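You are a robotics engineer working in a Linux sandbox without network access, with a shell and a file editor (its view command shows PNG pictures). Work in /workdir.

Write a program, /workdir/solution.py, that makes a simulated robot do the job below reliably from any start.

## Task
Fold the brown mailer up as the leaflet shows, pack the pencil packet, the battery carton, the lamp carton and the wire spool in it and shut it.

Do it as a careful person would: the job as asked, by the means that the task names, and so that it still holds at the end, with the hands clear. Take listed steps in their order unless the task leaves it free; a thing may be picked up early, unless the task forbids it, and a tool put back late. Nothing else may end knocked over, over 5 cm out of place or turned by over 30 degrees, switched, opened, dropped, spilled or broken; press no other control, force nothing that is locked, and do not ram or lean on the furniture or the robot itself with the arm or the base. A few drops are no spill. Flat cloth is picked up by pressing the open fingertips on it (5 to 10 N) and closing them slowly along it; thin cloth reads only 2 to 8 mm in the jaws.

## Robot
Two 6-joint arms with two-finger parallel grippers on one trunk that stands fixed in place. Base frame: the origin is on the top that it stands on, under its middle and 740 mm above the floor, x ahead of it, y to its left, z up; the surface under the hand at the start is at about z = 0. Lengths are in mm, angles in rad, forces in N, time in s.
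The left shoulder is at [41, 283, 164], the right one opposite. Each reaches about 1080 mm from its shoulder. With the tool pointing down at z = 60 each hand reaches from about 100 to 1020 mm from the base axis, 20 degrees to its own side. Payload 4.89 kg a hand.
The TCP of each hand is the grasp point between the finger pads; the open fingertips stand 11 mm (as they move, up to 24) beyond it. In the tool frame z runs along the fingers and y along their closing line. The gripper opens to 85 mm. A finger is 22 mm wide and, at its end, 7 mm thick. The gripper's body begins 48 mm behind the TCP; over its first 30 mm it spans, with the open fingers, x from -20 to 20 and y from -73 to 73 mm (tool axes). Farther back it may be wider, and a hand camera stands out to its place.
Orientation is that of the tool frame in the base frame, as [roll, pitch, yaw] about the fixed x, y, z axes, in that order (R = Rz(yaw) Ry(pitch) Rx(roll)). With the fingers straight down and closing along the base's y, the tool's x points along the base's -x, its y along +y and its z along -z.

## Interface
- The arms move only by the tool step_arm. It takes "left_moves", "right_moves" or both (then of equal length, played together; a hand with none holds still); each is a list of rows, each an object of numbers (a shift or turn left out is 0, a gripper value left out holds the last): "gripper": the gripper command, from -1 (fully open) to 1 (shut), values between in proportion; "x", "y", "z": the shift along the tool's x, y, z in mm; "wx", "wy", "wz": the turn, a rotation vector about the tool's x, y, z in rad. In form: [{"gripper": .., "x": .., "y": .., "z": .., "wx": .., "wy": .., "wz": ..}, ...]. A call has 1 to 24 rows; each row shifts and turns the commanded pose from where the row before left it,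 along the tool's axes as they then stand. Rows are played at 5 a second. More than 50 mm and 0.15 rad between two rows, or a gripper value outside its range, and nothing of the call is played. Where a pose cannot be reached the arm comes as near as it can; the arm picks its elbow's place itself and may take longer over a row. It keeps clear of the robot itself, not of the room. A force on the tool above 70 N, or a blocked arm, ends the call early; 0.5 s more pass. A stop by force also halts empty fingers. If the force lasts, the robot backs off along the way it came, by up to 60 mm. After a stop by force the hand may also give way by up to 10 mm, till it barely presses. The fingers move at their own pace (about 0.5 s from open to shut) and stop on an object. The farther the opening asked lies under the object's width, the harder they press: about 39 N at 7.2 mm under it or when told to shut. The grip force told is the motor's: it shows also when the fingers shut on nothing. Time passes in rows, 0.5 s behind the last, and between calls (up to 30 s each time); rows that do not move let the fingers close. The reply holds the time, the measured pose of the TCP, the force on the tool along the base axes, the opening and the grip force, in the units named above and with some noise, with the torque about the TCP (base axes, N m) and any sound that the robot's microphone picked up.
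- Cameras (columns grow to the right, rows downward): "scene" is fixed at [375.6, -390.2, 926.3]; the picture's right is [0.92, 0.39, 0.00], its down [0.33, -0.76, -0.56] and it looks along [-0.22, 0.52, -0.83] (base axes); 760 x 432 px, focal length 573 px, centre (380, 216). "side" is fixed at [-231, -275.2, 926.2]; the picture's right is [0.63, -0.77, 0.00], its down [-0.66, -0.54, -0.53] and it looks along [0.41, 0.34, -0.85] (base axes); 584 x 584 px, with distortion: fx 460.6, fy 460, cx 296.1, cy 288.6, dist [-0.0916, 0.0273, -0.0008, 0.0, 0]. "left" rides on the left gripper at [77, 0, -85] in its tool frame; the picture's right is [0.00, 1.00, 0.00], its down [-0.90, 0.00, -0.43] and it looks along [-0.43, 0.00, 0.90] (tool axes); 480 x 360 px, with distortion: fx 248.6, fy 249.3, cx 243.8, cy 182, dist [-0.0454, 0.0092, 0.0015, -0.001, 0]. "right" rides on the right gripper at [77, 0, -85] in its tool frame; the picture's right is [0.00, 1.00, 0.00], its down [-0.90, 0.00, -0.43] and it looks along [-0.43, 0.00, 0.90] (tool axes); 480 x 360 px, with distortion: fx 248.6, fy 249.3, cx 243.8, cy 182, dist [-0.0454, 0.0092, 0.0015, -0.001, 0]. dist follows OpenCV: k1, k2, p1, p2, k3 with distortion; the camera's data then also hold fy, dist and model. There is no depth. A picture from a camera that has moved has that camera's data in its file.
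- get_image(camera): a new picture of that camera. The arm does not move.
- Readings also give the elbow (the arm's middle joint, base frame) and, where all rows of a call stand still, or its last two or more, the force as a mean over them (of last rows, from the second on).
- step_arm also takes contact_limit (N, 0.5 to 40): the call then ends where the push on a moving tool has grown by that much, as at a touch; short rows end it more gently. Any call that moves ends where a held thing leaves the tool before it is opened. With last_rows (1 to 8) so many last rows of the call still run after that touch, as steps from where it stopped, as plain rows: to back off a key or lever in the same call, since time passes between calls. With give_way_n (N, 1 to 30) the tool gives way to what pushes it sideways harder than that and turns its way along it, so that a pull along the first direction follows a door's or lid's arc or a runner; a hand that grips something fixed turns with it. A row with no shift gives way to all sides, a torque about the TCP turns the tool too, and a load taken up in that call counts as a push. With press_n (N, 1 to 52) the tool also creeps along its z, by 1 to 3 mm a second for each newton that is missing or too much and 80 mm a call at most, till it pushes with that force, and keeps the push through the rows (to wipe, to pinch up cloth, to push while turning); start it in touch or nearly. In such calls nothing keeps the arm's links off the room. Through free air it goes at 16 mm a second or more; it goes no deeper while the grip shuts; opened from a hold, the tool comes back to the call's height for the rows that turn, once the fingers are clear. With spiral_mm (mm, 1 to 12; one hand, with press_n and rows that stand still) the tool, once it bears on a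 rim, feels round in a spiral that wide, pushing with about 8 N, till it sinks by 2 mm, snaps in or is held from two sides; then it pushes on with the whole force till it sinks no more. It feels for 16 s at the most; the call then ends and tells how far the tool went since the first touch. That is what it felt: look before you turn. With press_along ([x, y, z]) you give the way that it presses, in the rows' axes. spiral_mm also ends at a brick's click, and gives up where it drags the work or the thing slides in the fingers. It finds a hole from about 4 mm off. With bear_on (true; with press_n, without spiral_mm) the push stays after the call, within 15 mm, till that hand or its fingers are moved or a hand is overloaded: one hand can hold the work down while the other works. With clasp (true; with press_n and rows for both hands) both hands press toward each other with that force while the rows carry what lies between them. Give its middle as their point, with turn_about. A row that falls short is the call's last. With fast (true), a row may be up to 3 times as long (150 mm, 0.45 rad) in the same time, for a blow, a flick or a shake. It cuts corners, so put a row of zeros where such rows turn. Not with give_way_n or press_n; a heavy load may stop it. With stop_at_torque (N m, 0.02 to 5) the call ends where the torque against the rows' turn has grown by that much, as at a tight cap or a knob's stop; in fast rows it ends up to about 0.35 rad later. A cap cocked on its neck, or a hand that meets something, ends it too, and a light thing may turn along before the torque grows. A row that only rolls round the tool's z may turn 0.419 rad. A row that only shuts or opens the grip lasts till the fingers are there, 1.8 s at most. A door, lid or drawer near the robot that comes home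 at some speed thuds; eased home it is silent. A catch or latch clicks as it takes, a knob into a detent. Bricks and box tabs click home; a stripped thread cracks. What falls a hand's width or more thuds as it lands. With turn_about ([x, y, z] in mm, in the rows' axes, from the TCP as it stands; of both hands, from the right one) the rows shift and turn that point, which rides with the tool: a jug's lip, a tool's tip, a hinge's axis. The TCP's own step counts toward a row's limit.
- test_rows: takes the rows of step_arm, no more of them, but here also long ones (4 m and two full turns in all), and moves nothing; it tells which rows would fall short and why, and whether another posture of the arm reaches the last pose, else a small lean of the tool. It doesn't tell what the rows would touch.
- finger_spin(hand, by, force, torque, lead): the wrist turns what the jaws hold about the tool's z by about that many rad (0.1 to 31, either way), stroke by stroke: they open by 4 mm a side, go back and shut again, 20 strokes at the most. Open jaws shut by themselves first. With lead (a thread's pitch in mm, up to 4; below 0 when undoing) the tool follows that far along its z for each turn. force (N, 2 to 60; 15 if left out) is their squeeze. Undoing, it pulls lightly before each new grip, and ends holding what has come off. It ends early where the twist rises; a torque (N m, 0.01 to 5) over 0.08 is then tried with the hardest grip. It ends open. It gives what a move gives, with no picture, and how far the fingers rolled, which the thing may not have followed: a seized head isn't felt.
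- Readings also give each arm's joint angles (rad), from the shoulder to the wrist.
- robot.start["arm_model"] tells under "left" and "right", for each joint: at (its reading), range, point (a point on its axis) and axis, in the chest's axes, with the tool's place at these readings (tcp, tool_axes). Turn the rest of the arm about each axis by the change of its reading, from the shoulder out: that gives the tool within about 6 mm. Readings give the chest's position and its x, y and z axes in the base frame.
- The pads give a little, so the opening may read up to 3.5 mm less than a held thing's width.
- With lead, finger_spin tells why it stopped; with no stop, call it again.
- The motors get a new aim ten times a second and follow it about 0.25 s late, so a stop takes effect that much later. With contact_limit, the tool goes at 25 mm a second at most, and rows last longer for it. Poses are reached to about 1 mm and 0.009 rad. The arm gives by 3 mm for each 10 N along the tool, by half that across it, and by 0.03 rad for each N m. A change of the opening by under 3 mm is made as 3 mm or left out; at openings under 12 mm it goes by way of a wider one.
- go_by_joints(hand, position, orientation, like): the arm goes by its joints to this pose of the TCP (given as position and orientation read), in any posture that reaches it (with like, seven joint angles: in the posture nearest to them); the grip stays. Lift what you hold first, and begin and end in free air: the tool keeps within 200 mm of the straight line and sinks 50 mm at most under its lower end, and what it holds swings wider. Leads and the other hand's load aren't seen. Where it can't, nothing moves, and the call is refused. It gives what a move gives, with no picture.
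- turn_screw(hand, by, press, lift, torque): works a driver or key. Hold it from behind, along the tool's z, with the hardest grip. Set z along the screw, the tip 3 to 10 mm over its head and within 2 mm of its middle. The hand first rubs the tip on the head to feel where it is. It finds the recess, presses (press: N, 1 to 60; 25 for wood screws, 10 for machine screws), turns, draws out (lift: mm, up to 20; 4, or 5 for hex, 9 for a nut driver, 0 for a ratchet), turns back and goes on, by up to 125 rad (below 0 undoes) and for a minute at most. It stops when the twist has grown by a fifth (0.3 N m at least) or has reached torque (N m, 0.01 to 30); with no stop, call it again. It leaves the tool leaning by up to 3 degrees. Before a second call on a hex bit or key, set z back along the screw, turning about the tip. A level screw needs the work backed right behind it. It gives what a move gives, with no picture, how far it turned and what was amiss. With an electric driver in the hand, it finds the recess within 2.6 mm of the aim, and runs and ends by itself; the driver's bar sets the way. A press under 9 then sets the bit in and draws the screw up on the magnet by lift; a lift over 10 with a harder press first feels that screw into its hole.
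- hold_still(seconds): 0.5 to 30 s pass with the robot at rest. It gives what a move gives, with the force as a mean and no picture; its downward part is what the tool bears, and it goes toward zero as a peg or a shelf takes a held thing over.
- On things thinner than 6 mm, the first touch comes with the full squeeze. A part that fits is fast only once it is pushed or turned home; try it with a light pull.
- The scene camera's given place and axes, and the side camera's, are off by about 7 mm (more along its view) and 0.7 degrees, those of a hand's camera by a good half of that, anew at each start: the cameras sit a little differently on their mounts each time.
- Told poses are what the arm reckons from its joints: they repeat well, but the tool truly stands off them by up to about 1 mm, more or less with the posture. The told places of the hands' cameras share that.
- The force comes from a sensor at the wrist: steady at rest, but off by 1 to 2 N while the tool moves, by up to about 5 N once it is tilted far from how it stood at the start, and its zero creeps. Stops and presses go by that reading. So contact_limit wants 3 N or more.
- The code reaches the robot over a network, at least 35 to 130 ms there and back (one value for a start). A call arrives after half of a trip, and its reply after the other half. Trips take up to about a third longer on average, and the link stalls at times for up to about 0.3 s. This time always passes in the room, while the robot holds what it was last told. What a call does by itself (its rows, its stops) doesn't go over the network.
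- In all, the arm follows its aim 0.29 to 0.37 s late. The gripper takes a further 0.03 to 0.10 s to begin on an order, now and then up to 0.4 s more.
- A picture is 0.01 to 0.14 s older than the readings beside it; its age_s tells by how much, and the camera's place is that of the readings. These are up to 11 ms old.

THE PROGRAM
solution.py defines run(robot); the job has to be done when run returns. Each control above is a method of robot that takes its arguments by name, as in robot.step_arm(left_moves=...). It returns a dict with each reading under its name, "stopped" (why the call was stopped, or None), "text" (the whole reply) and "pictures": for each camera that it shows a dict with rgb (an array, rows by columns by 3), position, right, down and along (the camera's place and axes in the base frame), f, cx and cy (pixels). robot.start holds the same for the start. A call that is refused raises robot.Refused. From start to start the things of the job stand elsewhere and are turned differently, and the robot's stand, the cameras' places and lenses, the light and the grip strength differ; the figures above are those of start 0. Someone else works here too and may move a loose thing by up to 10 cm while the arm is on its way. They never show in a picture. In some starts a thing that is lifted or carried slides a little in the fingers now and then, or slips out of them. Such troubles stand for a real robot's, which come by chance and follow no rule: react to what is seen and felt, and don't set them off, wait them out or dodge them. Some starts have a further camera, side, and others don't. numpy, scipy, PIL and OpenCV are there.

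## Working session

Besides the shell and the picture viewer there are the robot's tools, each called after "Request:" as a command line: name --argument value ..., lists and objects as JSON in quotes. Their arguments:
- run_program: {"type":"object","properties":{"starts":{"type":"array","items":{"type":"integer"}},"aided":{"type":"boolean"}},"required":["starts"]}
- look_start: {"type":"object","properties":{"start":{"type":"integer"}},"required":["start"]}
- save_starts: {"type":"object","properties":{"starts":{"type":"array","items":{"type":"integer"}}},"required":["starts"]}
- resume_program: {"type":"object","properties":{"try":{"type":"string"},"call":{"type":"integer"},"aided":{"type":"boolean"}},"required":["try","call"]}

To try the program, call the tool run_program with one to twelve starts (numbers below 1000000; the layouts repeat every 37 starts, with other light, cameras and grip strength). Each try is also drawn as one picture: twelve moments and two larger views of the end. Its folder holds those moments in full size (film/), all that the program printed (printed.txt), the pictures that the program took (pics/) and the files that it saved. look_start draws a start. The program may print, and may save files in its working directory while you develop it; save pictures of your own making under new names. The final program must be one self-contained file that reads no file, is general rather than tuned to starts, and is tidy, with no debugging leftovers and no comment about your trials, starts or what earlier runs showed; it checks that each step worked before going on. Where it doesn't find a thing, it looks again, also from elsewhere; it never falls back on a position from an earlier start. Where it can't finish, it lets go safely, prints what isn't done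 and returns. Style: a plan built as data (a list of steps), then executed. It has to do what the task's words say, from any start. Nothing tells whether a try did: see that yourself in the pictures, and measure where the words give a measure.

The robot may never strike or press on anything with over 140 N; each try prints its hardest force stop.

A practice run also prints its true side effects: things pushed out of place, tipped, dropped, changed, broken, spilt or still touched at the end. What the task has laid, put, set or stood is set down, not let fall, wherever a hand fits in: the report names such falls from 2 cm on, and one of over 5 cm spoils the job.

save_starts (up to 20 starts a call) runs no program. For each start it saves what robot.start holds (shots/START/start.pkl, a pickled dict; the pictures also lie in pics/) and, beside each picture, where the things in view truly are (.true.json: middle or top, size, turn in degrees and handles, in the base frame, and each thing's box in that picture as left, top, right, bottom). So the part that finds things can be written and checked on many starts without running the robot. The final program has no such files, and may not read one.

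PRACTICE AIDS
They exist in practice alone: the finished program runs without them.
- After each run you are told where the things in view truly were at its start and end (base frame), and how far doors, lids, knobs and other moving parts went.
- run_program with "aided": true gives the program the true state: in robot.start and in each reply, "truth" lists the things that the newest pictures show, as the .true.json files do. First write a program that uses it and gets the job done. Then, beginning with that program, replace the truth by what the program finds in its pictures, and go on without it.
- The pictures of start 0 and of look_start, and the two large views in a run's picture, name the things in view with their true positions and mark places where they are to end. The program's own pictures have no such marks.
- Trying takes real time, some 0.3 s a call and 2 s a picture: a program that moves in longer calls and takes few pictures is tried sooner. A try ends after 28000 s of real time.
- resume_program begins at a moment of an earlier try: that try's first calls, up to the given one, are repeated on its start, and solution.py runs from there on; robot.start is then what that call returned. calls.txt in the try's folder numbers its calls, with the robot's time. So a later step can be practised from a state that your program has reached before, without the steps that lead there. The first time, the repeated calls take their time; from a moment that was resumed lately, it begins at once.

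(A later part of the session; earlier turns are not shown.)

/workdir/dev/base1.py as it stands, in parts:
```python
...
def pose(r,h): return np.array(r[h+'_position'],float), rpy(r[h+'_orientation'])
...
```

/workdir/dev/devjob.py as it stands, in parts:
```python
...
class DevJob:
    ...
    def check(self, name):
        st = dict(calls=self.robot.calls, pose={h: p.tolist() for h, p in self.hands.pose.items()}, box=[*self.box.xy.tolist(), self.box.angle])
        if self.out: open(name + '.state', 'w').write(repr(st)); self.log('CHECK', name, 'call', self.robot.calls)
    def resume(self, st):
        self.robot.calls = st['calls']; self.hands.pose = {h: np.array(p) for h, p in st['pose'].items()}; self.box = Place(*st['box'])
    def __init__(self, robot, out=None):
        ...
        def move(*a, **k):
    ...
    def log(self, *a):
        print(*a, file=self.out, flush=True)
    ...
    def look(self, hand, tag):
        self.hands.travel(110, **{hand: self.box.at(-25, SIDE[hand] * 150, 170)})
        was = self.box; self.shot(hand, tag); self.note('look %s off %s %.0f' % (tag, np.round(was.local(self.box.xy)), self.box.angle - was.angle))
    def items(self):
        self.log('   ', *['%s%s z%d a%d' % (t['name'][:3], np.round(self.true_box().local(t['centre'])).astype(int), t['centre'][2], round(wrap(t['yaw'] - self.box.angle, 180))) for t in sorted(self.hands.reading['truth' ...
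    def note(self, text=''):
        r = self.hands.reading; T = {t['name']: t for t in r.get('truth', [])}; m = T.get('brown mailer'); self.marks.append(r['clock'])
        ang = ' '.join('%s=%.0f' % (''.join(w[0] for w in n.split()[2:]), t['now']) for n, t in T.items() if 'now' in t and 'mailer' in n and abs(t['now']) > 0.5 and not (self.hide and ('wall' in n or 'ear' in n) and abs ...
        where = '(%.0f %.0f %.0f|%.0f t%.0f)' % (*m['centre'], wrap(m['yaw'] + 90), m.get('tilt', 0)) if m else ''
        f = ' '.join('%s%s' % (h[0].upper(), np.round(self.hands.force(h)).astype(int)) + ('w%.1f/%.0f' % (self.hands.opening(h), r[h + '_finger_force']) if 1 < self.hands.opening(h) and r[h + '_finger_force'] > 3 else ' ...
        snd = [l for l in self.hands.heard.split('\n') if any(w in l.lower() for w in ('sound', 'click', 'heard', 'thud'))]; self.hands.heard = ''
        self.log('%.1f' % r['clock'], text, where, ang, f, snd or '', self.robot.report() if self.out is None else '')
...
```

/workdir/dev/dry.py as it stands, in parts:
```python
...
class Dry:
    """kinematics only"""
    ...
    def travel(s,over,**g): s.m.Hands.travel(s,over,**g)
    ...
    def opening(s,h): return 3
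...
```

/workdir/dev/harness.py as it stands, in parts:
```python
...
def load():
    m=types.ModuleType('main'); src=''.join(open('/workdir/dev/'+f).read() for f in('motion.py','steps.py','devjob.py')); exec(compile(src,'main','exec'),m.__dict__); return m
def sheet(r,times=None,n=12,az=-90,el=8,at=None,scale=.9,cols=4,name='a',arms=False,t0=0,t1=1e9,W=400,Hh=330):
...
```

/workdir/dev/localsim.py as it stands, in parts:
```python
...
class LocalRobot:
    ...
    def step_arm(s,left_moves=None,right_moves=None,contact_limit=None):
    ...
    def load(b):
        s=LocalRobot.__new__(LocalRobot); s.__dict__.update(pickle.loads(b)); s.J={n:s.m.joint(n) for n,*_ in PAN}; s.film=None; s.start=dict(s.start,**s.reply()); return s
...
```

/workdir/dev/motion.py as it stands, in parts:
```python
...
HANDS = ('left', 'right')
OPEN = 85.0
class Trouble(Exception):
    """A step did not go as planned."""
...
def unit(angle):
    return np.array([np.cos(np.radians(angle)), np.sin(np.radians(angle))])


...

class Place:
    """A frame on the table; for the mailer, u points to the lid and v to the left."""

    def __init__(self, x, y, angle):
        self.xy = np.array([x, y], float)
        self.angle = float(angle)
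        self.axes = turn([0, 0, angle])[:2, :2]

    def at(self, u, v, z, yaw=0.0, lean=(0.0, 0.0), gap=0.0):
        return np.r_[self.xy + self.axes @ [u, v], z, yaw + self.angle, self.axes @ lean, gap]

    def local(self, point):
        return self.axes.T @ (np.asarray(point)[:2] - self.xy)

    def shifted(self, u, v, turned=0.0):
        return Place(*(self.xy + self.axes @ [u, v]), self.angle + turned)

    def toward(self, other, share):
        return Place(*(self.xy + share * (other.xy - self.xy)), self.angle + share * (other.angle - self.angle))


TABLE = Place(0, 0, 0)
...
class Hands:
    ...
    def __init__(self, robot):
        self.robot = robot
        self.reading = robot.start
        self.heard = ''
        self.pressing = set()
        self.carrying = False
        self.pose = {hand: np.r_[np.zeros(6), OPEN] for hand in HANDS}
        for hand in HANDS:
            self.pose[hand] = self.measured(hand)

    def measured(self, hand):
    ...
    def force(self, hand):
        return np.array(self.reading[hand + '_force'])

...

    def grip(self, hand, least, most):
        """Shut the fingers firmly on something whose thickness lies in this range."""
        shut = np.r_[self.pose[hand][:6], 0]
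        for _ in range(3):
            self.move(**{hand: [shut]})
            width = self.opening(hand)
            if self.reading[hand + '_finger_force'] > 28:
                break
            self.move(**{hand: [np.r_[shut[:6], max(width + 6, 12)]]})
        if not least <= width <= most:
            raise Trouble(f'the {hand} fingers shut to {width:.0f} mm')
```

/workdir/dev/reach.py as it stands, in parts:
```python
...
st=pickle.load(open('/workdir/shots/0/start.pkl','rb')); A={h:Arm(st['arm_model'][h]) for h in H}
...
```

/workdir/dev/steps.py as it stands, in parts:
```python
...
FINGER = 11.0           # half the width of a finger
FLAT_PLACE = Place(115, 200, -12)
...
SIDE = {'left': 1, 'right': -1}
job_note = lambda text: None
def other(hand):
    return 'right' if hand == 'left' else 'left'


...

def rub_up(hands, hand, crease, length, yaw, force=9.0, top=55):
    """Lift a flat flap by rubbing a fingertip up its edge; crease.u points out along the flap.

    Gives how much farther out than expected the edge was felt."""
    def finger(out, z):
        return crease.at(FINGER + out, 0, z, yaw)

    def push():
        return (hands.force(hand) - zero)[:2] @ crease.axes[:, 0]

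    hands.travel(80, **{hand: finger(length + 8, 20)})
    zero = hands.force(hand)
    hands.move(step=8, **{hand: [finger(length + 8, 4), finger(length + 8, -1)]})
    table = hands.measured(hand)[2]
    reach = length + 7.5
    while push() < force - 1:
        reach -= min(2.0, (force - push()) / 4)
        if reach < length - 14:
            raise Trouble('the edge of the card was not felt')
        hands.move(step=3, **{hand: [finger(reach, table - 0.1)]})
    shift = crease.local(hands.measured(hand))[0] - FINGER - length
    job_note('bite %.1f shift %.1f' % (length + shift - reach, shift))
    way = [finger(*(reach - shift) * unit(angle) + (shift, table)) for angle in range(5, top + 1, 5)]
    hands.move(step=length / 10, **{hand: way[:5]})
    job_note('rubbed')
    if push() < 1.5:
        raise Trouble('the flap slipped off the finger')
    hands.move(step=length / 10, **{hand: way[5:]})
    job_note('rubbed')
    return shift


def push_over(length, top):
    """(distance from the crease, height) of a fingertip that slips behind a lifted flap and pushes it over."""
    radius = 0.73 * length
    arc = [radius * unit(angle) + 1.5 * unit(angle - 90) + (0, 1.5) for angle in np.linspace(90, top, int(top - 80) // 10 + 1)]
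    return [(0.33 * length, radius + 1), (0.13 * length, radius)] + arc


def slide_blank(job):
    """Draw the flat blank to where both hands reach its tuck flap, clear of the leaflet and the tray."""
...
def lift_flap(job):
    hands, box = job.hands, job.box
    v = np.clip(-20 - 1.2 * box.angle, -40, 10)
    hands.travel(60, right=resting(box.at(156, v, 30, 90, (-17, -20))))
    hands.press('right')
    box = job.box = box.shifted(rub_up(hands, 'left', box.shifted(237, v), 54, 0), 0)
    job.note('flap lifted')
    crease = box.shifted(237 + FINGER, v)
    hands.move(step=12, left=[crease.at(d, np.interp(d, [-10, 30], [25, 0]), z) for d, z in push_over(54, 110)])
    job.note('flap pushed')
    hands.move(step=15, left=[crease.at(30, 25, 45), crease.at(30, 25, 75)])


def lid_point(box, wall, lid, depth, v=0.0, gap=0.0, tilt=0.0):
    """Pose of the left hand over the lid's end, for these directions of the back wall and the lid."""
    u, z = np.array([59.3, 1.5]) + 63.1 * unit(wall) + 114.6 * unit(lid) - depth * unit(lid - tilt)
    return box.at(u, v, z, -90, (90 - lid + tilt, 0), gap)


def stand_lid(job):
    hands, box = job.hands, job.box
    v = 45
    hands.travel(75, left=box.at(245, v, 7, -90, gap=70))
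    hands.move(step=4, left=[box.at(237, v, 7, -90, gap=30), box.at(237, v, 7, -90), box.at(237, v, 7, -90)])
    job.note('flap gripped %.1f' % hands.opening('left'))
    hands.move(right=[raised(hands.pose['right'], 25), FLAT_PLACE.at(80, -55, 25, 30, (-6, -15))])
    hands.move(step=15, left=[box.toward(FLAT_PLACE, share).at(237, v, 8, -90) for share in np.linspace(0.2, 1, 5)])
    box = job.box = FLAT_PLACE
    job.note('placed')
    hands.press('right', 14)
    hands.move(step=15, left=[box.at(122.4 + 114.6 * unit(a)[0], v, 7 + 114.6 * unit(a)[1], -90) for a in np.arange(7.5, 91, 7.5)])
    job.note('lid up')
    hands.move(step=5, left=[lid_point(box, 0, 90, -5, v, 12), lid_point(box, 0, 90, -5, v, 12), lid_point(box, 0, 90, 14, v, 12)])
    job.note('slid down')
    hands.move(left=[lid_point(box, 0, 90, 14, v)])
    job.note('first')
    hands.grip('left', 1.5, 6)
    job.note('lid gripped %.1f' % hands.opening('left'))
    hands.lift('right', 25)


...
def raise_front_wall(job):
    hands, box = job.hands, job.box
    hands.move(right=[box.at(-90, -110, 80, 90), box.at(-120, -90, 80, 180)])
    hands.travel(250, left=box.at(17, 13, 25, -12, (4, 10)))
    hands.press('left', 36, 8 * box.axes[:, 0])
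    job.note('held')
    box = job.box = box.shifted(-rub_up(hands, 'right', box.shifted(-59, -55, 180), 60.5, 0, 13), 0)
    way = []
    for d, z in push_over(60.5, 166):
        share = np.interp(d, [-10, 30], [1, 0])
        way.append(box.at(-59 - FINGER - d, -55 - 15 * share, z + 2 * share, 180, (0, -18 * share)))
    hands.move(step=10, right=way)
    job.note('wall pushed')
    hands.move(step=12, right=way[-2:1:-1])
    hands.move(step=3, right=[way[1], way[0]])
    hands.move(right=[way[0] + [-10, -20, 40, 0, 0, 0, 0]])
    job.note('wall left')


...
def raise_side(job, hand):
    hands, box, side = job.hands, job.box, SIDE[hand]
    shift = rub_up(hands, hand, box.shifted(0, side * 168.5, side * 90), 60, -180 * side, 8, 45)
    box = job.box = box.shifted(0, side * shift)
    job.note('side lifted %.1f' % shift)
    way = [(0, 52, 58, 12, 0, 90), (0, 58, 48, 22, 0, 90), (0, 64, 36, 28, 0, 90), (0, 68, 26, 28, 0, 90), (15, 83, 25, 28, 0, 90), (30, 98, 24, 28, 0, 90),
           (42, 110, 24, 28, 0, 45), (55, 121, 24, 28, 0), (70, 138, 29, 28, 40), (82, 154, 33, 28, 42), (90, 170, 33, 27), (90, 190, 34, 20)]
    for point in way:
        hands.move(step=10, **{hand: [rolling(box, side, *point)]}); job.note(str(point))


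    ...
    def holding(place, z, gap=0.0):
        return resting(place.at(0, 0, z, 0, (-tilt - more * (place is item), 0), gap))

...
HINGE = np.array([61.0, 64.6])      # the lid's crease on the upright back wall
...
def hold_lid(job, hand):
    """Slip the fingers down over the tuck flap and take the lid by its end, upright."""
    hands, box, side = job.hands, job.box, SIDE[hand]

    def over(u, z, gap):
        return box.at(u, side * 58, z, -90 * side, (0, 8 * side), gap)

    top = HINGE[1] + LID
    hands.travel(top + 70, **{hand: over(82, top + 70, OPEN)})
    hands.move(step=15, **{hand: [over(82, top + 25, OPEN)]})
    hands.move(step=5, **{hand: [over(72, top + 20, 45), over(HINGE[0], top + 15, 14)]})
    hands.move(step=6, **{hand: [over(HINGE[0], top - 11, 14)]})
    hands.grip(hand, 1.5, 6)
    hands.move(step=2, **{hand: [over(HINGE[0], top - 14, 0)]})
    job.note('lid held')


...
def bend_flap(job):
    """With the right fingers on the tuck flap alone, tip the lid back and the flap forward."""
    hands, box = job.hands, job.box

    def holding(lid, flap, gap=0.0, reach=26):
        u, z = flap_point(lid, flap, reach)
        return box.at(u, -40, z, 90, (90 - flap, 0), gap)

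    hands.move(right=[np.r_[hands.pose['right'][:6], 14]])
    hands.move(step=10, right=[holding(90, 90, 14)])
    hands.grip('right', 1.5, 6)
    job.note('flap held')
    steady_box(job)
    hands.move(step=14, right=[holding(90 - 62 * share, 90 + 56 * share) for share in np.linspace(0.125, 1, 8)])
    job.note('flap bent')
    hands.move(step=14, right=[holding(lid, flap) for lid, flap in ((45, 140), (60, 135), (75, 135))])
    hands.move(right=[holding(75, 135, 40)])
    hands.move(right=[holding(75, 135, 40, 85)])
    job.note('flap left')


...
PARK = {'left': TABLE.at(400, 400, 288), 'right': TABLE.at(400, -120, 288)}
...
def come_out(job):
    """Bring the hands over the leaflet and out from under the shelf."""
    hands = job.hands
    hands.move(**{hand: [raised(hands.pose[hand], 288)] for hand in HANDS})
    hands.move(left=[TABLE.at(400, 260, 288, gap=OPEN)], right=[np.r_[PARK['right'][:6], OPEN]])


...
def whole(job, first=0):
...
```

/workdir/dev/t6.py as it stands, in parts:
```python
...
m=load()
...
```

```bash
cd /workdir/dev && ./mk 061_start4 flap <<'E'
job.box = box = FLAT_PLACE
for h in HANDS: hands.pose[h] = np.r_[hands.pose[h][:3], box.angle - 90 if h == 'left' else 18, 0, 0, 12 if h == 'left' else 0]; hands.pose[h] = hands.measured(h)
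def G(*gaps, **k):
    t = hands.reading['clock']
    hands.reading = r = robot.step_arm(left_moves=[dict(gripper=float(np.clip(1 - g / 42.6, -1, 1)), **k) for g in gaps])
    job.log(gaps, k, 'dt %.1f' % (r['clock'] - t), r['left_gripper_width'], r['left_finger_force'], r['left_force'], [l[:200] for l in r['text'].split('\n') if not l.startswith(('left_', 'right_', 'chest', 'clock', 'left joints', 'right joints'))])
G(0); G(0); G(0, 0, 0, 0, 0)
G(12); G(0, 0, 0, 0, 0); G(0)
G(30); G(0); G(0)
G(30); G(0, 0, 0, 0); G(0)
G(30); G(20, 12, 8, 4, 0); G(0)
G(30); G(0, z=0.5); G(0)
G(12); G(0, z=-0.5); G(0)
G(12); G(1); G(0)
G(12); G(5); G(0)
E
```

```text
(no output)
```

Request:
resume_program --try "061_start4" --call 49 --aided true

```text
start 4: the program ran to its end; ended at 150 s after 27 calls; force stops 0; side effects: kit box back is still touched; kit box lid is still touched; kit box flap is still touched; picture: runs/062_start4/film.png
truly, at the start (base frame, mm): brown mailer middle [49.0, 176.0, 2.0], turned -128.0 degrees; pencil packet middle [215.0, -165.0, 13.0], turned -87.0 degrees; brown mailer inside top [52.0, 174.0, 3.0], turned -128.0 degrees; battery carton middle [153.0, -153.0, 14.0], turned -95.0 degrees; lamp carton middle [90.0, -175.0, 13.0], turned -84.0 degrees; wire spool middle [25.0, -157.0, 14.0], turned -90.0 degrees; mailer leaflet middle [619.0, 70.0, 133.0], turned -91.0 degrees; orange t-shirt middle [359.0, -441.0, 39.0], its own corners (two of the hem, then the upper outer ends) [[419.0, -417.0, 5.0], [368.0, -464.0, 5.0], [251.0, -431.0, 5.0], [334.0, -402.0, 5.0]], the middle of its top edge [343.0, -419.0, 80.0], 17% lying open; calculator middle [620.0, -475.0, 10.0], turned -102.0 degrees; shirt tub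 middle [340.0, -455.0, 35.0], turned 0.0 degrees; grey work board middle [555.0, 155.0, 700.0], turned -90.0 degrees; tower base middle [555.0, 155.0, 708.0], turned -90.0 degrees; small generator middle [475.0, 43.0, 723.0], turned 90.0 degrees; brown mailer left lid wing middle [259.0, 151.0, 2.0], turned to 0.0 degrees (shut 90.0, open 0.0); rotor hub middle [475.0, -15.0, 701.0], turned -90.0 degrees; brown mailer tuck flap middle [257.0, 12.0, 2.0], turned to -0.0 degrees (shut 90.0, open 0.0)
truly, at the end (base frame, mm): brown mailer middle [113.0, 201.0, 2.0], turned -101.0 degrees; pencil packet middle [215.0, -165.0, 13.0], turned -87.0 degrees; brown mailer inside top [117.0, 200.0, 3.0], turned -101.0 degrees; battery carton middle [153.0, -153.0, 14.0], turned -95.0 degrees; lamp carton middle [90.0, -175.0, 13.0], turned -84.0 degrees; wire spool middle [25.0, -157.0, 14.0], turned -90.0 degrees; brown mailer tuck flap middle [235.0, 177.0, 144.0], turned to 4.8 degrees (shut 90.0, open 0.0); brown mailer right back ear middle [177.0, 65.0, 2.0], turned to 0.2 degrees (shut 90.0, open 0.0); brown mailer back wall middle [202.0, 183.0, 2.0], turned to 0.0 degrees (shut 90.0, open 0.0); brown mailer right lid wing middle [213.0, 69.0, 60.0], turned to 0.2 degrees (shut 90.0, open 0.0); brown mailer lid middle [235.0, 177.0, 59.0], turned to 88.0 degrees (shut 90.0, open 0.0); brown mailer left lid wing middle [256.0, 285.0, 60.0], turned to 0.3 degrees (shut 90.0, open 0.0); brown mailer right outer wall middle [88.0, 73.0, 2.0], turned to 0.1 degrees (shut 90.0, open 0.0); brown mailer right wall top middle [81.0, 39.0, 2.0], turned to 0.0 degrees (shut 90.0, open 0.0); brown mailer left back ear middle [224.0, 302.0, 2.0], turned to 0.2 degrees (shut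 90.0, open 0.0); brown mailer right inner wall middle [75.0, 5.0, 2.0], turned to 0.0 degrees (shut 90.0, open 0.0)
truly, parts that move: brown mailer left lid wing turns from 90 (shut) to 0 (open) degrees: 0 at the start, 0 to 0.3 on the way, 0.3 at the end; brown mailer tuck flap turns from 90 (shut) to 0 (open) degrees: -0 at the start, -0 to 100.9 on the way, 4.8 at the end; brown mailer left back ear turns from 90 (shut) to 0 (open) degrees: 0 at the start, 0 to 0.2 on the way, 0.2 at the end; brown mailer left inner wall turns from 90 (shut) to 0 (open) degrees: 0 at the start, 0 to 0 on the way, 0 at the end; brown mailer left wall top turns from 90 (shut) to 0 (open) degrees: 0 at the start, 0 to 0 on the way, 0 at the end; brown mailer left outer wall turns from 90 (shut) to 0 (open) degrees: -0 at the start, -0 to -0 on the way, 0 at the end; brown mailer lid turns from 90 (shut) to 0 (open) degrees: -0 at the start, -0 to 88.4 on the way, 88 at the end; brown mailer back wall turns from 90 (shut) to 0 (open) degrees: -0 at the start, -0 to 0.2 on the way, 0 at the end
```

```bash
cd /workdir && dev/L
```

```text
(0,) {} dt 5.8 4.4 3.4 [2.0, -1.0, 0.5] []
(0,) {} dt 0.9 4.4 3.6 [2.1, -0.6, 0.7] []
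(0, 0, 0, 0, 0) {} dt 1.8 4.4 3.8 [2.0, -0.7, 0.5] []
(12,) {} dt 1.1 12.4 1.3 [1.1, -0.4, -0.2] []
(0, 0, 0, 0, 0) {} dt 6.6 3.6 6.0 [2.5, -0.3, 0.1] []
(0,) {} dt 0.9 3.6 6.3 [2.4, -0.4, 0.2] []
(30,) {} dt 1.2 30.0 0.2 [0.5, -0.3, 0.3] []
(0,) {} dt 1.1 3.6 17.2 [1.2, -2.0, 1.4] []
(0,) {} dt 1.0 3.6 16.8 [0.9, -2.2, 1.4] []
(30,) {} dt 1.2 30.0 0.5 [0.4, -0.5, 0.2] []
(0, 0, 0, 0) {} dt 1.7 3.2 17.9 [1.5, -1.4, 0.1] []
(0,) {} dt 1.0 3.2 17.4 [1.6, -0.3, 0.1] []
(30,) {} dt 1.1 30.0 0.4 [0.8, -0.7, -0.7] []
(20, 12, 8, 4, 0) {} dt 2.4 3.2 15.9 [0.8, -0.6, 0.5] []
(0,) {} dt 1.0 3.2 16.2 [0.5, -1.5, 0.4] []
(30,) {} dt 1.2 30.0 0.9 [1.1, -0.2, -0.1] []
(0,) {'z': 0.5} dt 1.1 3.6 17.1 [0.3, -1.6, 4.4] []
(0,) {} dt 1.0 3.6 17.4 [0.1, -1.7, 4.8] []
(12,) {} dt 1.7 12.8 1.6 [1.5, -0.9, 0.2] []
(0,) {'z': -0.5} dt 5.8 4.4 3.6 [1.9, -1.0, 3.4] []
(0,) {} dt 0.9 4.4 3.6 [1.7, -0.9, 3.3] []
(12,) {} dt 1.2 12.4 0.4 [1.2, -0.7, 1.1] []
(1,) {} dt 5.7 3.2 11.1 [1.5, -1.0, 0.3] []
(0,) {} dt 5.8 3.2 11.1 [1.5, -1.2, 0.1] []
(12,) {} dt 1.1 12.4 0.0 [1.1, -0.3, -0.2] []
(5,) {} dt 1.2 4.0 4.0 [1.6, -1.4, 0.5] []
(0,) {} dt 5.8 4.0 3.8 [1.5, -1.1, 0.6] []
```

```bash
cd /workdir && python3 -c "
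import pickle,glob
for f in sorted(glob.glob('runs/061_start*/0[12]*.pkl')):
    r=pickle.load(open(f,'rb'))['reading']; print(f,[r[h+k] for h in('left','right') for k in('_gripper_width','_finger_force')])
"; grep -h "slid down\|first" runs/061_start19/log.txt runs/061_start1/log.txt; grep -B2 -A2 first runs/02*/log.txt | cut -c1-170; ls runs/062_start4 runs/062_start4/pics | head -30; head -c 1500 runs/062_start4/printed.txt
```

```text
runs/061_start0/012_r_cal.pkl [0.0, 30.9, 85.2, 0.0]
runs/061_start0/014_r_cal.pkl [0.0, 31.3, 85.2, 0.0]
runs/061_start0/016_r_cal.pkl [0.0, 31.6, 85.2, 0.0]
runs/061_start0/023_r_survey.pkl [0.0, 31.1, 85.2, 0.1]
runs/061_start1/012_r_cal.pkl [0.0, 36.4, 85.3, 0.1]
runs/061_start1/014_r_cal.pkl [0.0, 35.4, 85.3, 0.0]
runs/061_start1/016_r_cal.pkl [0.0, 35.2, 85.3, 0.0]
runs/061_start1/023_r_survey.pkl [0.0, 35.4, 84.8, 0.0]
runs/061_start19/012_r_cal.pkl [0.0, 35.6, 85.2, 0.0]
runs/061_start19/014_r_cal.pkl [0.0, 36.0, 85.2, 0.1]
runs/061_start19/016_r_cal.pkl [0.0, 35.6, 85.2, 0.1]
runs/061_start19/024_r_survey.pkl [0.0, 35.6, 84.8, 0.0]
runs/061_start4/012_r_cal.pkl [0.0, 18.0, 85.2, 0.1]
runs/061_start4/014_r_cal.pkl [0.0, 17.2, 85.2, 0.0]
runs/061_start4/016_r_cal.pkl [0.0, 17.8, 85.2, 0.0]
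runs/061_start4/023_r_survey.pkl [0.0, 17.9, 84.8, 0.1]
92.0 slid down (114 203 2|-11 t0) tf=14 l=87 L[2 0 2] R[-1 -1 13]  
93.2 first (114 203 2|-11 t0) tf=1 l=89 L[1 0 1]w3.2/39 R[-1 -1 14]  
97.5 slid down (114 203 2|-11 t0) tf=14 l=87 L[ 1 -1  2] R[-2  0 13]  
103.2 first (114 203 2|-11 t0) tf=3 l=89 L[ 2 -1  3]w3.2/11 R[-3  0 14]  
runs/022_start2/log.txt-57.0 lid up (115 199 2|-12 t0) tf=2 bw=2 l=88 L[3 3 0]w3.3/39 R[-1 -4 13]  
runs/022_start2/log.txt-59.8 slid down (115 199 2|-12 t0) tf=14 l=87 L[2 0 3] R[-1 -3 12]  
runs/022_start2/log.txt:65.6 first (115 199 2|-12 t0) tf=2 l=89 L[2 0 3]w3.3/17 R[-1 -3 12]  
runs/022_start2/log.txt-75.9 lid gripped 2.7 (115 199 2|-12 t0) tf=1 l=89 L[1 0 0]w2.7/40 R[ 0 -3 12]  
runs/022_start2/log.txt-CHECK lid call 38
runs/062_start4:
calls.txt
film
film.png
log.txt
printed.txt
solution.pyls: cannot access 'runs/062_start4/pics': No such file or directory
```

```bash
cd /workdir && cat > dev/mont.py <<'E'
import sys,pickle,cv2,numpy as np
fs=sys.argv[2:]; cols=int(sys.argv[1]); ims=[]
for f in fs:
    r=pickle.load(open(f,'rb')); c=list(r['pictures'].values())[0]; im=c['rgb'][:,:,::-1].copy(); cv2.putText(im,f.split('runs/')[-1][4:-4],(3,14),0,.45,(0,0,255)); ims.append(im)
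while len(ims)%cols: ims.append(ims[0]*0)
cv2.imwrite('/workdir/tmp/a.png',np.vstack([np.hstack(ims[i:i+cols]) for i in range(0,len(ims),cols)]))
E
ls runs/061_start19/*.pkl; python3 dev/mont.py 4 $(ls runs/061_start19/*.pkl | head -12)
```

```text
runs/061_start19/003_l_cal.pkl
runs/061_start19/005_l_cal.pkl
runs/061_start19/007_l_cal.pkl
runs/061_start19/012_r_cal.pkl
runs/061_start19/014_r_cal.pkl
runs/061_start19/016_r_cal.pkl
runs/061_start19/024_r_survey.pkl
runs/061_start19/064_r_back.pkl
runs/061_start19/086_r_front.pkl
runs/061_start19/102_r_rears.pkl
runs/061_start19/110_l_rears.pkl
runs/061_start19/119_l_ears.pkl
runs/061_start19/126_r_ears.pkl
```

View /workdir/tmp/a.png

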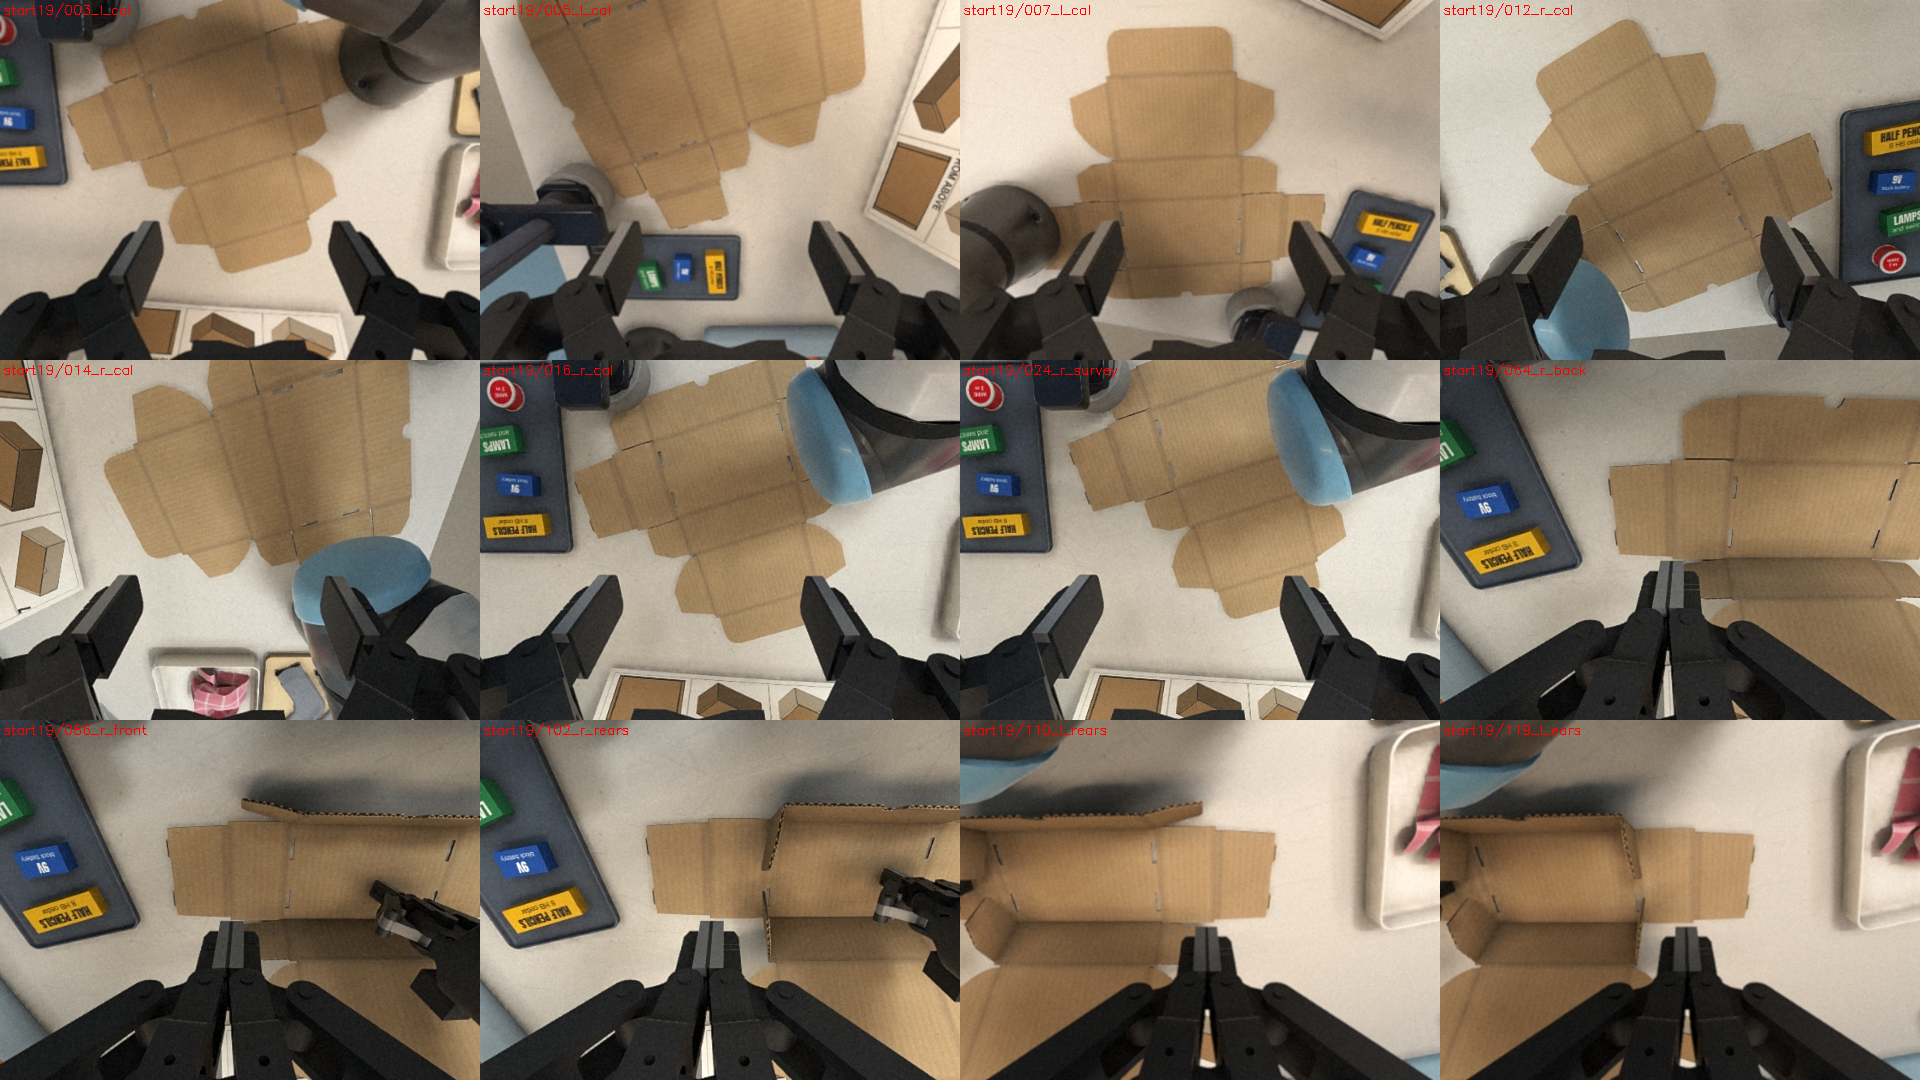

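```bash
cd /workdir/dev && python3 - <<'E'
import re
s=open('steps.py').read()
a=s.index('def rub_up'); b=s.index('def push_over')
s=s[:a]+'''def rub_up(hands, hand, crease, length, yaw, force=9.0, top=55):
    """Lift a flat flap by rubbing a fingertip up its edge; crease.u points out along the flap.

    A first short stroke leaves the edge standing off the table, so that the finger has a safe hold for the
    second. Gives how much farther out than expected the edge was felt."""
    def finger(out, z):
        return crease.at(FINGER + out, 0, z, yaw)

    def push():
        return (hands.force(hand) - zero)[:2] @ crease.axes[:, 0]

    hands.travel(80, **{hand: finger(length + 8, 20)})
    zero = hands.force(hand)
    shift, rest = 0.0, 0
    for _ in range(5):
        reach = length + shift + (5 if rest else 8)
        hands.move(step=8, **{hand: [finger(reach, hands.pose[hand][2]), finger(reach, 4), finger(reach, 1.5 if rest else -1)]})
        low = hands.measured(hand)[2]
        while push() < force - 1:
            reach -= min(2.0, (force - push()) / 4)
            if reach < length - 14:
                raise Trouble('the edge of the card was not felt')
            hands.move(step=3, **{hand: [finger(reach, low - 0.1)]})
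        if not rest:
            shift = crease.local(hands.measured(hand))[0] - FINGER - length
        job_note('bite %.1f shift %.1f' % (length + shift - reach, shift))
        radius = (reach - shift) / unit(rest)[0]
        angles = np.arange(rest + 5, (top if rest else first) + 1, 5)
        hands.move(step=length / 10, **{hand: [finger(*radius * unit(a) + (shift, low - radius * unit(rest)[1])) for a in angles]})
        job_note('rubbed')
        if push() < 1.5:
            force += 1
        elif rest:
            return shift
        else:
            rest = 5
    raise Trouble('the flap kept slipping off the finger')


'''+s[b:]
s=s.replace("force=9.0, top=55):","force, first, top):").replace("box.shifted(237, v), 54, 0)","box.shifted(237, v), 54, 0, 10, 25, 55)").replace("60.5, 0, 13)","60.5, 0, 13, 25, 55)").replace("-180 * side, 8, 45)","-180 * side, 8, 40, 50)")
s=s.replace("way = [(0, 52, 58, 12, 0, 90), (0, 58, 48, 22, 0, 90),","way = [(0, 56, 47, 14, 0, 90), (0, 60, 42, 22, 0, 90),")
s=s.replace("""    hands.move(step=4, left=[box.at(237, v, 7, -90, gap=30), box.at(237, v, 7, -90), box.at(237, v, 7, -90)])
""","""    hands.move(step=4, left=[box.at(237, v, 7, -90, gap=30), box.at(237, v, 7, -90, gap=18)])
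    hands.grip('left', 1.5, 6)
""")
s=s.replace("""    hands.move(step=5, left=[lid_point(box, 0, 90, -5, v, 12), lid_point(box, 0, 90, -5, v, 12), lid_point(box, 0, 90, 14, v, 12)])
    job.note('slid down')
    hands.move(left=[lid_point(box, 0, 90, 14, v)])
    job.note('first')
""","""    hands.move(left=[lid_point(box, 0, 90, -7, v, 16)])
    hands.move(step=5, left=[lid_point(box, 0, 90, 14, v, 16)])
    job.note('slid down')
""")
s=s.replace("over(HINGE[0], top + 15, 14)","over(HINGE[0], top + 15, 16)").replace("over(HINGE[0], top - 11, 14)","over(HINGE[0], top - 11, 16)").replace("np.r_[hands.pose['right'][:6], 14]","np.r_[hands.pose['right'][:6], 16]").replace("holding(90, 90, 14)","holding(90, 90, 16)")
s=s.replace("""    hands.move(left=[TABLE.at(400, 260, 288, gap=OPEN)], right=[np.r_[PARK['right'][:6], OPEN]])
""","""    hands.move(left=[TABLE.at(400, 260, 288)], right=[PARK['right']])
    hands.try_grip()
""")
open('steps.py','w').write(s)
s=open('motion.py').read()
a=s.index('    def grip(self')
s=s[:a]+'''    def try_grip(self):
        """Learn how hard the fingers squeeze, by shutting them on nothing."""
        self.move(**{hand: [with_gap(self.pose[hand], 0)] * 2 for hand in HANDS})
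        self.strength = {hand: self.reading[hand + '_finger_force'] for hand in HANDS}

    def grip(self, hand, least, most):
        """Shut the fingers firmly on something whose thickness lies in this range."""
        for _ in range(3):
            self.set_gap(hand, 0)
            width = self.opening(hand)
            if self.reading[hand + '_finger_force'] > 0.8 * self.strength[hand]:
                break
            self.set_gap(hand, width + 18)
        if not least <= self.opening(hand) <= most:
            raise Trouble(f'the {hand} fingers shut to {width:.0f} mm')

    def set_gap(self, hand, gap):
        self.move(**{hand: [with_gap(self.pose[hand], gap)]})
'''
s=s.replace('''class Place:''','''def with_gap(pose, gap):
    return np.r_[pose[:6], gap]


class Place:''')
s=s.replace("        self.carrying = False\n","        self.carrying = False\n        self.strength = {}\n")
open('motion.py','w').write(s)
s=open('devjob.py').read()
s=s.replace("box=[*self.box.xy.tolist(), self.box.angle])","box=[*self.box.xy.tolist(), self.box.angle], strength=self.hands.strength)").replace("self.box = Place(*st['box'])","self.box = Place(*st['box']); self.hands.strength = st.get('strength', dict(left=17, right=17))")
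s=s.replace("self.box.at(-25, SIDE[hand] * 150, 170)","self.box.at(8, SIDE[hand] * 145, 170, 0, (4, 0))")
open('devjob.py','w').write(s)
E
cat t6.py; cat > t18.py <<'E'
from dry import *
T=m.TABLE
def lookpose(B,h): s=m.SIDE[h]; return B.at(8,s*145,170,0,(4,0))
for nm,B,holders in (('wall',m.Place(256,199,-14),dict(left=[(17,13,3,-12,(4,10)),(2,48,3),(0,90,120),(60,150,250,-45)],right=[(2,-142,3)])),('pack',m.PACK_PLACE,dict(right=[(0,-94.5,25)])),('shut',m.SHUT_PLACE,dict(right=[(0,-94.5,25),(90,-170,220)],left=[(-10,102,58,-90,(0,24))]))):
    for h,L in holders.items():
        for p in L:
            o=m.other(h); j=Dry(m,B,**{h:B.at(*p),o:lookpose(B,o)}); j.move(**{o:[lookpose(B,o)]}); j.note('x'); print(nm,h,p,j.out)
E
python3 t18.py
```

```text
from harness import *
from reach import A, far
m=load()
def q_of(h,pose):
    q=A[h].at.copy(); p0=np.r_[A[h].tcp,0,0,0,0]
    for t in (.2,.4,.6,.8,1):
        p,R=m.tool_frame(p0+(pose-p0)*t); q,e=A[h].ik(p,R,q)
    return q
def pairs(pl,pr,n=4):
    C={h:caps(A[h],q_of(h,p),h) for h,p in(('left',pl),('right',pr))}
    out=sorted((round(segd(p,r,s,t)-ra-rb),a+'-'+b) for a,(p,r,ra) in C['left'].items() for b,(s,t,rb) in C['right'].items())
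    return out[:n]
if __name__=='__main__':
  for box,hold in(((262,193,-14),(17,14,0,0)),((262,193,-14),(18,10,0,-22)),((259,194,-12),(17,14,0,0))):
    B=m.Place(*box)
    for a in(0,25,30,35,45,50,55):
        print(box,hold,a,pairs(B.at(*hold),B.at(-59-11-3-56*np.cos(np.radians(a)),-55,56*np.sin(np.radians(a)),180)))
wall left (17, 13, 3, -12, (4, 10)) []
wall left (2, 48, 3) []
wall left (0, 90, 120) []
wall left (60, 150, 250, -45) []
wall right (2, -142, 3) []
pack right (0, -94.5, 25) []
shut right (0, -94.5, 25) []
shut right (90, -170, 220) []
shut left (-10, 102, 58, -90, (0, 24)) []
```

```bash
cd /workdir/dev && ./mk <<'E'
job.hide = True
whole(job)
E
```

```text
(no output)
```

Request:
run_program --starts '[0,4,19]' --aided true

```text
start 0: the program ran to its end; ended at 152 s after 84 calls; force stops 0; side effects: kit box is still touched; picture: runs/063_start0/film.png
truly, at the start (base frame, mm): brown mailer middle [96.0, 219.0, 2.0], turned -126.0 degrees; pencil packet middle [222.0, -148.0, 13.0], turned -87.0 degrees; brown mailer inside top [99.0, 216.0, 3.0], turned -126.0 degrees; battery carton middle [160.0, -137.0, 14.0], turned -95.0 degrees; lamp carton middle [97.0, -159.0, 13.0], turned -84.0 degrees; wire spool middle [32.0, -142.0, 14.0], turned -90.0 degrees; mailer leaflet middle [535.0, 141.0, 133.0], turned -93.0 degrees; brown mailer left lid wing middle [307.0, 202.0, 2.0], turned to 0.0 degrees (shut 90.0, open 0.0); grey work board middle [555.0, 155.0, 700.0], turned -90.0 degrees; brown mailer tuck flap middle [311.0, 63.0, 2.0], turned to -0.0 degrees (shut 90.0, open 0.0); spindle cap middle [475.0, -131.0, 700.0], turned 90.0 degrees; locking disc middle [475.0, -73.0, 696.0], turned -90.0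 degrees; brown mailer left back ear middle [240.0, 264.0, 2.0], turned to 0.0 degrees (shut 90.0, open 0.0); orange t-shirt middle [359.0, -441.0, 39.0], its own corners (two of the hem, then the upper outer ends) [[419.0, -417.0, 5.0], [368.0, -464.0, 5.0], [251.0, -431.0, 5.0], [334.0, -402.0, 5.0]], the middle of its top edge [343.0, -419.0, 80.0], 17% lying open; brown mailer lid middle [242.0, 113.0, 2.0], turned to -0.0 degrees (shut 90.0, open 0.0); rotor hub middle [475.0, -15.0, 701.0], turned -90.0 degrees
truly, at the end (base frame, mm): brown mailer middle [223.0, 205.0, 2.0], turned -104.0 degrees; pencil packet middle [222.0, -148.0, 13.0], turned -87.0 degrees; brown mailer inside top [227.0, 204.0, 3.0], turned -104.0 degrees; battery carton middle [160.0, -137.0, 14.0], turned -95.0 degrees; lamp carton middle [97.0, -159.0, 13.0], turned -84.0 degrees; wire spool middle [32.0, -142.0, 14.0], turned -90.0 degrees; brown mailer back wall middle [306.0, 185.0, 19.0], turned to 32.5 degrees (shut 90.0, open 0.0); brown mailer front wall middle [135.0, 226.0, 2.0], turned to 0.4 degrees (shut 90.0, open 0.0); brown mailer left outer wall middle [253.0, 331.0, 2.0], turned to 0.1 degrees (shut 90.0, open 0.0); brown mailer right front ear middle [107.0, 108.0, 2.0], turned to 0.2 degrees (shut 90.0, open 0.0); brown mailer left back ear middle [333.0, 303.0, 18.0], turned to 0.3 degrees (shut 90.0, open 0.0); brown mailer lid middle [351.0, 173.0, 89.0], turned to 36.7 degrees (shut 90.0, open 0.0); brown mailer right outer wall middle [192.0, 78.0, 2.0], turned to 0.0 degrees (shut 90.0, open 0.0); brown mailer left wall top middle [262.0, 365.0, 2.0], turned to -0.0 degrees (shut 90.0, open 0.0); brown mailer left front ear middle [165.0, 344.0, 2.0], turned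 to 0.4 degrees (shut 90.0, open 0.0); brown mailer right back ear middle [276.0, 67.0, 18.0], turned to 0.2 degrees (shut 90.0, open 0.0)
truly, parts that move: brown mailer left lid wing turns from 90 (shut) to 0 (open) degrees: 0 at the start, 0 to 0.3 on the way, 0.3 at the end; brown mailer tuck flap turns from 90 (shut) to 0 (open) degrees: -0 at the start, -31.1 to 103.3 on the way, -0 at the end; brown mailer left back ear turns from 90 (shut) to 0 (open) degrees: 0 at the start, 0 to 0.3 on the way, 0.3 at the end; brown mailer lid turns from 90 (shut) to 0 (open) degrees: -0 at the start, -0 to 88.6 on the way, 36.7 at the end; brown mailer left inner wall turns from 90 (shut) to 0 (open) degrees: 0 at the start, 0 to 0 on the way, 0 at the end; brown mailer left wall top turns from 90 (shut) to 0 (open) degrees: 0 at the start, 0 to 0 on the way, -0 at the end; brown mailer left outer wall turns from 90 (shut) to 0 (open) degrees: -0 at the start, -0 to 0.1 on the way, 0.1 at the end; brown mailer back wall turns from 90 (shut) to 0 (open) degrees: -0 at the start, -0 to 69.6 on the way, 32.5 at the end

start 4: the program ran to its end; ended at 134 s after 73 calls; force stops 0; side effects: none; picture: runs/063_start4/film.png
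truly, at the start (base frame, mm): brown mailer middle [49.0, 176.0, 2.0], turned -128.0 degrees; pencil packet middle [215.0, -165.0, 13.0], turned -87.0 degrees; brown mailer inside top [52.0, 174.0, 3.0], turned -128.0 degrees; battery carton middle [153.0, -153.0, 14.0], turned -95.0 degrees; lamp carton middle [90.0, -175.0, 13.0], turned -84.0 degrees; wire spool middle [25.0, -157.0, 14.0], turned -90.0 degrees; mailer leaflet middle [619.0, 70.0, 133.0], turned -91.0 degrees; orange t-shirt middle [359.0, -441.0, 39.0], its own corners (two of the hem, then the upper outer ends) [[419.0, -417.0, 5.0], [368.0, -464.0, 5.0], [251.0, -431.0, 5.0], [334.0, -402.0, 5.0]], the middle of its top edge [343.0, -419.0, 80.0], 17% lying open; calculator middle [620.0, -475.0, 10.0], turned -102.0 degrees; shirt tub middle [340.0, -455.0, 35.0], turned 0.0 degrees; grey work board middle [555.0, 155.0, 700.0], turned -90.0 degrees; tower base middle [555.0, 155.0, 708.0], turned -90.0 degrees; small generator middle [475.0, 43.0, 723.0], turned 90.0 degrees; brown mailer left lid wing middle [259.0, 151.0, 2.0], turned to 0.0 degrees (shut 90.0, open 0.0); rotor hub middle [475.0, -15.0, 701.0], turned -90.0 degrees; brown mailer tuck flap middle [257.0, 12.0, 2.0], turned to -0.0 degrees (shut 90.0, open 0.0)
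truly, at the end (base frame, mm): brown mailer middle [221.0, 206.0, 2.0], turned -104.0 degrees; pencil packet middle [215.0, -165.0, 13.0], turned -87.0 degrees; brown mailer inside top [225.0, 205.0, 3.0], turned -104.0 degrees; battery carton middle [153.0, -153.0, 14.0], turned -95.0 degrees; lamp carton middle [90.0, -175.0, 13.0], turned -84.0 degrees; wire spool middle [25.0, -157.0, 14.0], turned -90.0 degrees; brown mailer right front ear middle [106.0, 110.0, 2.0], turned to 0.1 degrees (shut 90.0, open 0.0); brown mailer front wall middle [134.0, 228.0, 2.0], turned to 1.0 degrees (shut 90.0, open 0.0); brown mailer right outer wall middle [190.0, 80.0, 2.0], turned to -0.0 degrees (shut 90.0, open 0.0); brown mailer right wall top middle [182.0, 46.0, 2.0], turned to 0.0 degrees (shut 90.0, open 0.0); brown mailer right inner wall middle [174.0, 13.0, 2.0], turned to 0.0 degrees (shut 90.0, open 0.0); brown mailer tuck flap middle [382.0, 166.0, 166.0], turned to -0.2 degrees (shut 90.0, open 0.0); brown mailer left lid wing middle [379.0, 281.0, 87.0], turned to 0.3 degrees (shut 90.0, open 0.0); brown mailer right back ear middle [275.0, 68.0, 16.0], turned to 0.2 degrees (shut 90.0, open 0.0); brown mailer left front ear middle [164.0, 345.0, 2.0], turned to 0.2 degrees (shut 90.0, open 0.0); brown mailer back wall middle [306.0, 185.0, 17.0], turned to 29.3 degrees (shut 90.0, open 0.0)
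truly, parts that move: brown mailer left lid wing turns from 90 (shut) to 0 (open) degrees: 0 at the start, 0 to 0.3 on the way, 0.3 at the end; brown mailer tuck flap turns from 90 (shut) to 0 (open) degrees: -0 at the start, -26.3 to 101.8 on the way, -0.2 at the end; brown mailer left back ear turns from 90 (shut) to 0 (open) degrees: 0 at the start, 0 to 0.2 on the way, 0.2 at the end; brown mailer left inner wall turns from 90 (shut) to 0 (open) degrees: 0 at the start, 0 to 0 on the way, 0 at the end; brown mailer left wall top turns from 90 (shut) to 0 (open) degrees: 0 at the start, 0 to 0 on the way, 0 at the end; brown mailer left outer wall turns from 90 (shut) to 0 (open) degrees: -0 at the start, -0 to -0 on the way, 0 at the end; brown mailer lid turns from 90 (shut) to 0 (open) degrees: -0 at the start, -0 to 88.5 on the way, 39.7 at the end; brown mailer back wall turns from 90 (shut) to 0 (open) degrees: -0 at the start, -0 to 61.8 on the way, 29.3 at the end

start 19: the program ran to its end; ended at 245 s after 133 calls; force stops 0; side effects: kit box right side is still touched; picture: runs/063_start19/film.png
truly, at the start (base frame, mm): brown mailer middle [119.0, 160.0, 2.0], turned -73.0 degrees; pencil packet middle [215.0, -165.0, 13.0], turned -87.0 degrees; brown mailer inside top [123.0, 161.0, 3.0], turned -73.0 degrees; battery carton middle [153.0, -153.0, 14.0], turned -95.0 degrees; lamp carton middle [90.0, -175.0, 13.0], turned -84.0 degrees; wire spool middle [25.0, -157.0, 14.0], turned -90.0 degrees; mailer leaflet middle [579.0, 161.0, 133.0], turned -95.0 degrees; orange t-shirt middle [359.0, -441.0, 39.0], its own corners (two of the hem, then the upper outer ends) [[419.0, -417.0, 5.0], [368.0, -464.0,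 5.0], [251.0, -431.0, 5.0], [334.0, -402.0, 5.0]], the middle of its top edge [343.0, -419.0, 80.0], 17% lying open; calculator middle [620.0, -475.0, 10.0], turned -102.0 degrees; shirt tub middle [340.0, -455.0, 35.0], turned 0.0 degrees; brown mailer tuck flap middle [372.0, 237.0, 2.0], turned to -0.0 degrees (shut 90.0, open 0.0); brown mailer right lid wing middle [324.0, 107.0, 2.0], turned to 0.0 degrees (shut 90.0, open 0.0); grey work board middle [555.0, 155.0, 700.0], turned -90.0 degrees; brown mailer lid middle [291.0, 212.0, 2.0], turned to -0.0 degrees (shut 90.0, open 0.0)
truly, at the end (base frame, mm): brown mailer middle [255.0, 195.0, 2.0], turned -103.0 degrees; pencil packet middle [215.0, -165.0, 13.0], turned -87.0 degrees; brown mailer inside top [259.0, 194.0, 3.0], turned -103.0 degrees; battery carton middle [153.0, -153.0, 14.0], turned -95.0 degrees; lamp carton middle [90.0, -175.0, 13.0], turned -84.0 degrees; wire spool middle [25.0, -157.0, 14.0], turned -90.0 degrees; brown mailer right outer wall middle [226.0, 68.0, 1.0], turned to -0.1 degrees (shut 90.0, open 0.0); brown mailer right wall top middle [218.0, 34.0, 1.0], turned to 1.0 degrees (shut 90.0, open 0.0); brown mailer left front ear middle [209.0, 329.0, 28.0], turned to -14.2 degrees (shut 90.0, open 0.0); brown mailer right back ear middle [279.0, 89.0, 40.0], turned to 83.9 degrees (shut 90.0, open 0.0); brown mailer right inner wall middle [210.0, 1.0, 2.0], turned to 0.0 degrees (shut 90.0, open 0.0); brown mailer right front ear middle [189.0, 108.0, 39.0], turned to 80.6 degrees (shut 90.0, open 0.0); brown mailer left outer wall middle [285.0, 322.0, 2.0], turned to 0.0 degrees (shut 90.0, open 0.0); brown mailer left wall top middle [293.0, 355.0, 2.0], turned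 to -0.0 degrees (shut 90.0, open 0.0); brown mailer front wall middle [187.0, 211.0, 31.0], turned to 70.0 degrees (shut 90.0, open 0.0); brown mailer right lid wing middle [345.0, 61.0, 107.0], turned to 0.3 degrees (shut 90.0, open 0.0)
truly, parts that move: brown mailer tuck flap turns from 90 (shut) to 0 (open) degrees: -0 at the start, -3.2 to 102.7 on the way, 10.9 at the end; brown mailer right lid wing turns from 90 (shut) to 0 (open) degrees: 0 at the start, 0 to 0.4 on the way, 0.3 at the end; brown mailer lid turns from 90 (shut) to 0 (open) degrees: -0 at the start, -57.2 to 88.8 on the way, -13 at the end; brown mailer left lid wing turns from 90 (shut) to 0 (open) degrees: 0 at the start, 0 to 0.2 on the way, 0.2 at the end; brown mailer back wall turns from 90 (shut) to 0 (open) degrees: -0 at the start, -0.1 to 146.1 on the way, 67 at the end; brown mailer left back ear turns from 90 (shut) to 0 (open) degrees: 0 at the start, -8.2 to 0.1 on the way, -8.1 at the end; brown mailer right inner wall turns from 90 (shut) to 0 (open) degrees: 0 at the start, 0 to 0 on the way, 0 at the end; brown mailer right back ear turns from 90 (shut) to 0 (open) degrees: 0 at the start, -16.9 to 164.2 on the way, 83.9 at the end
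```

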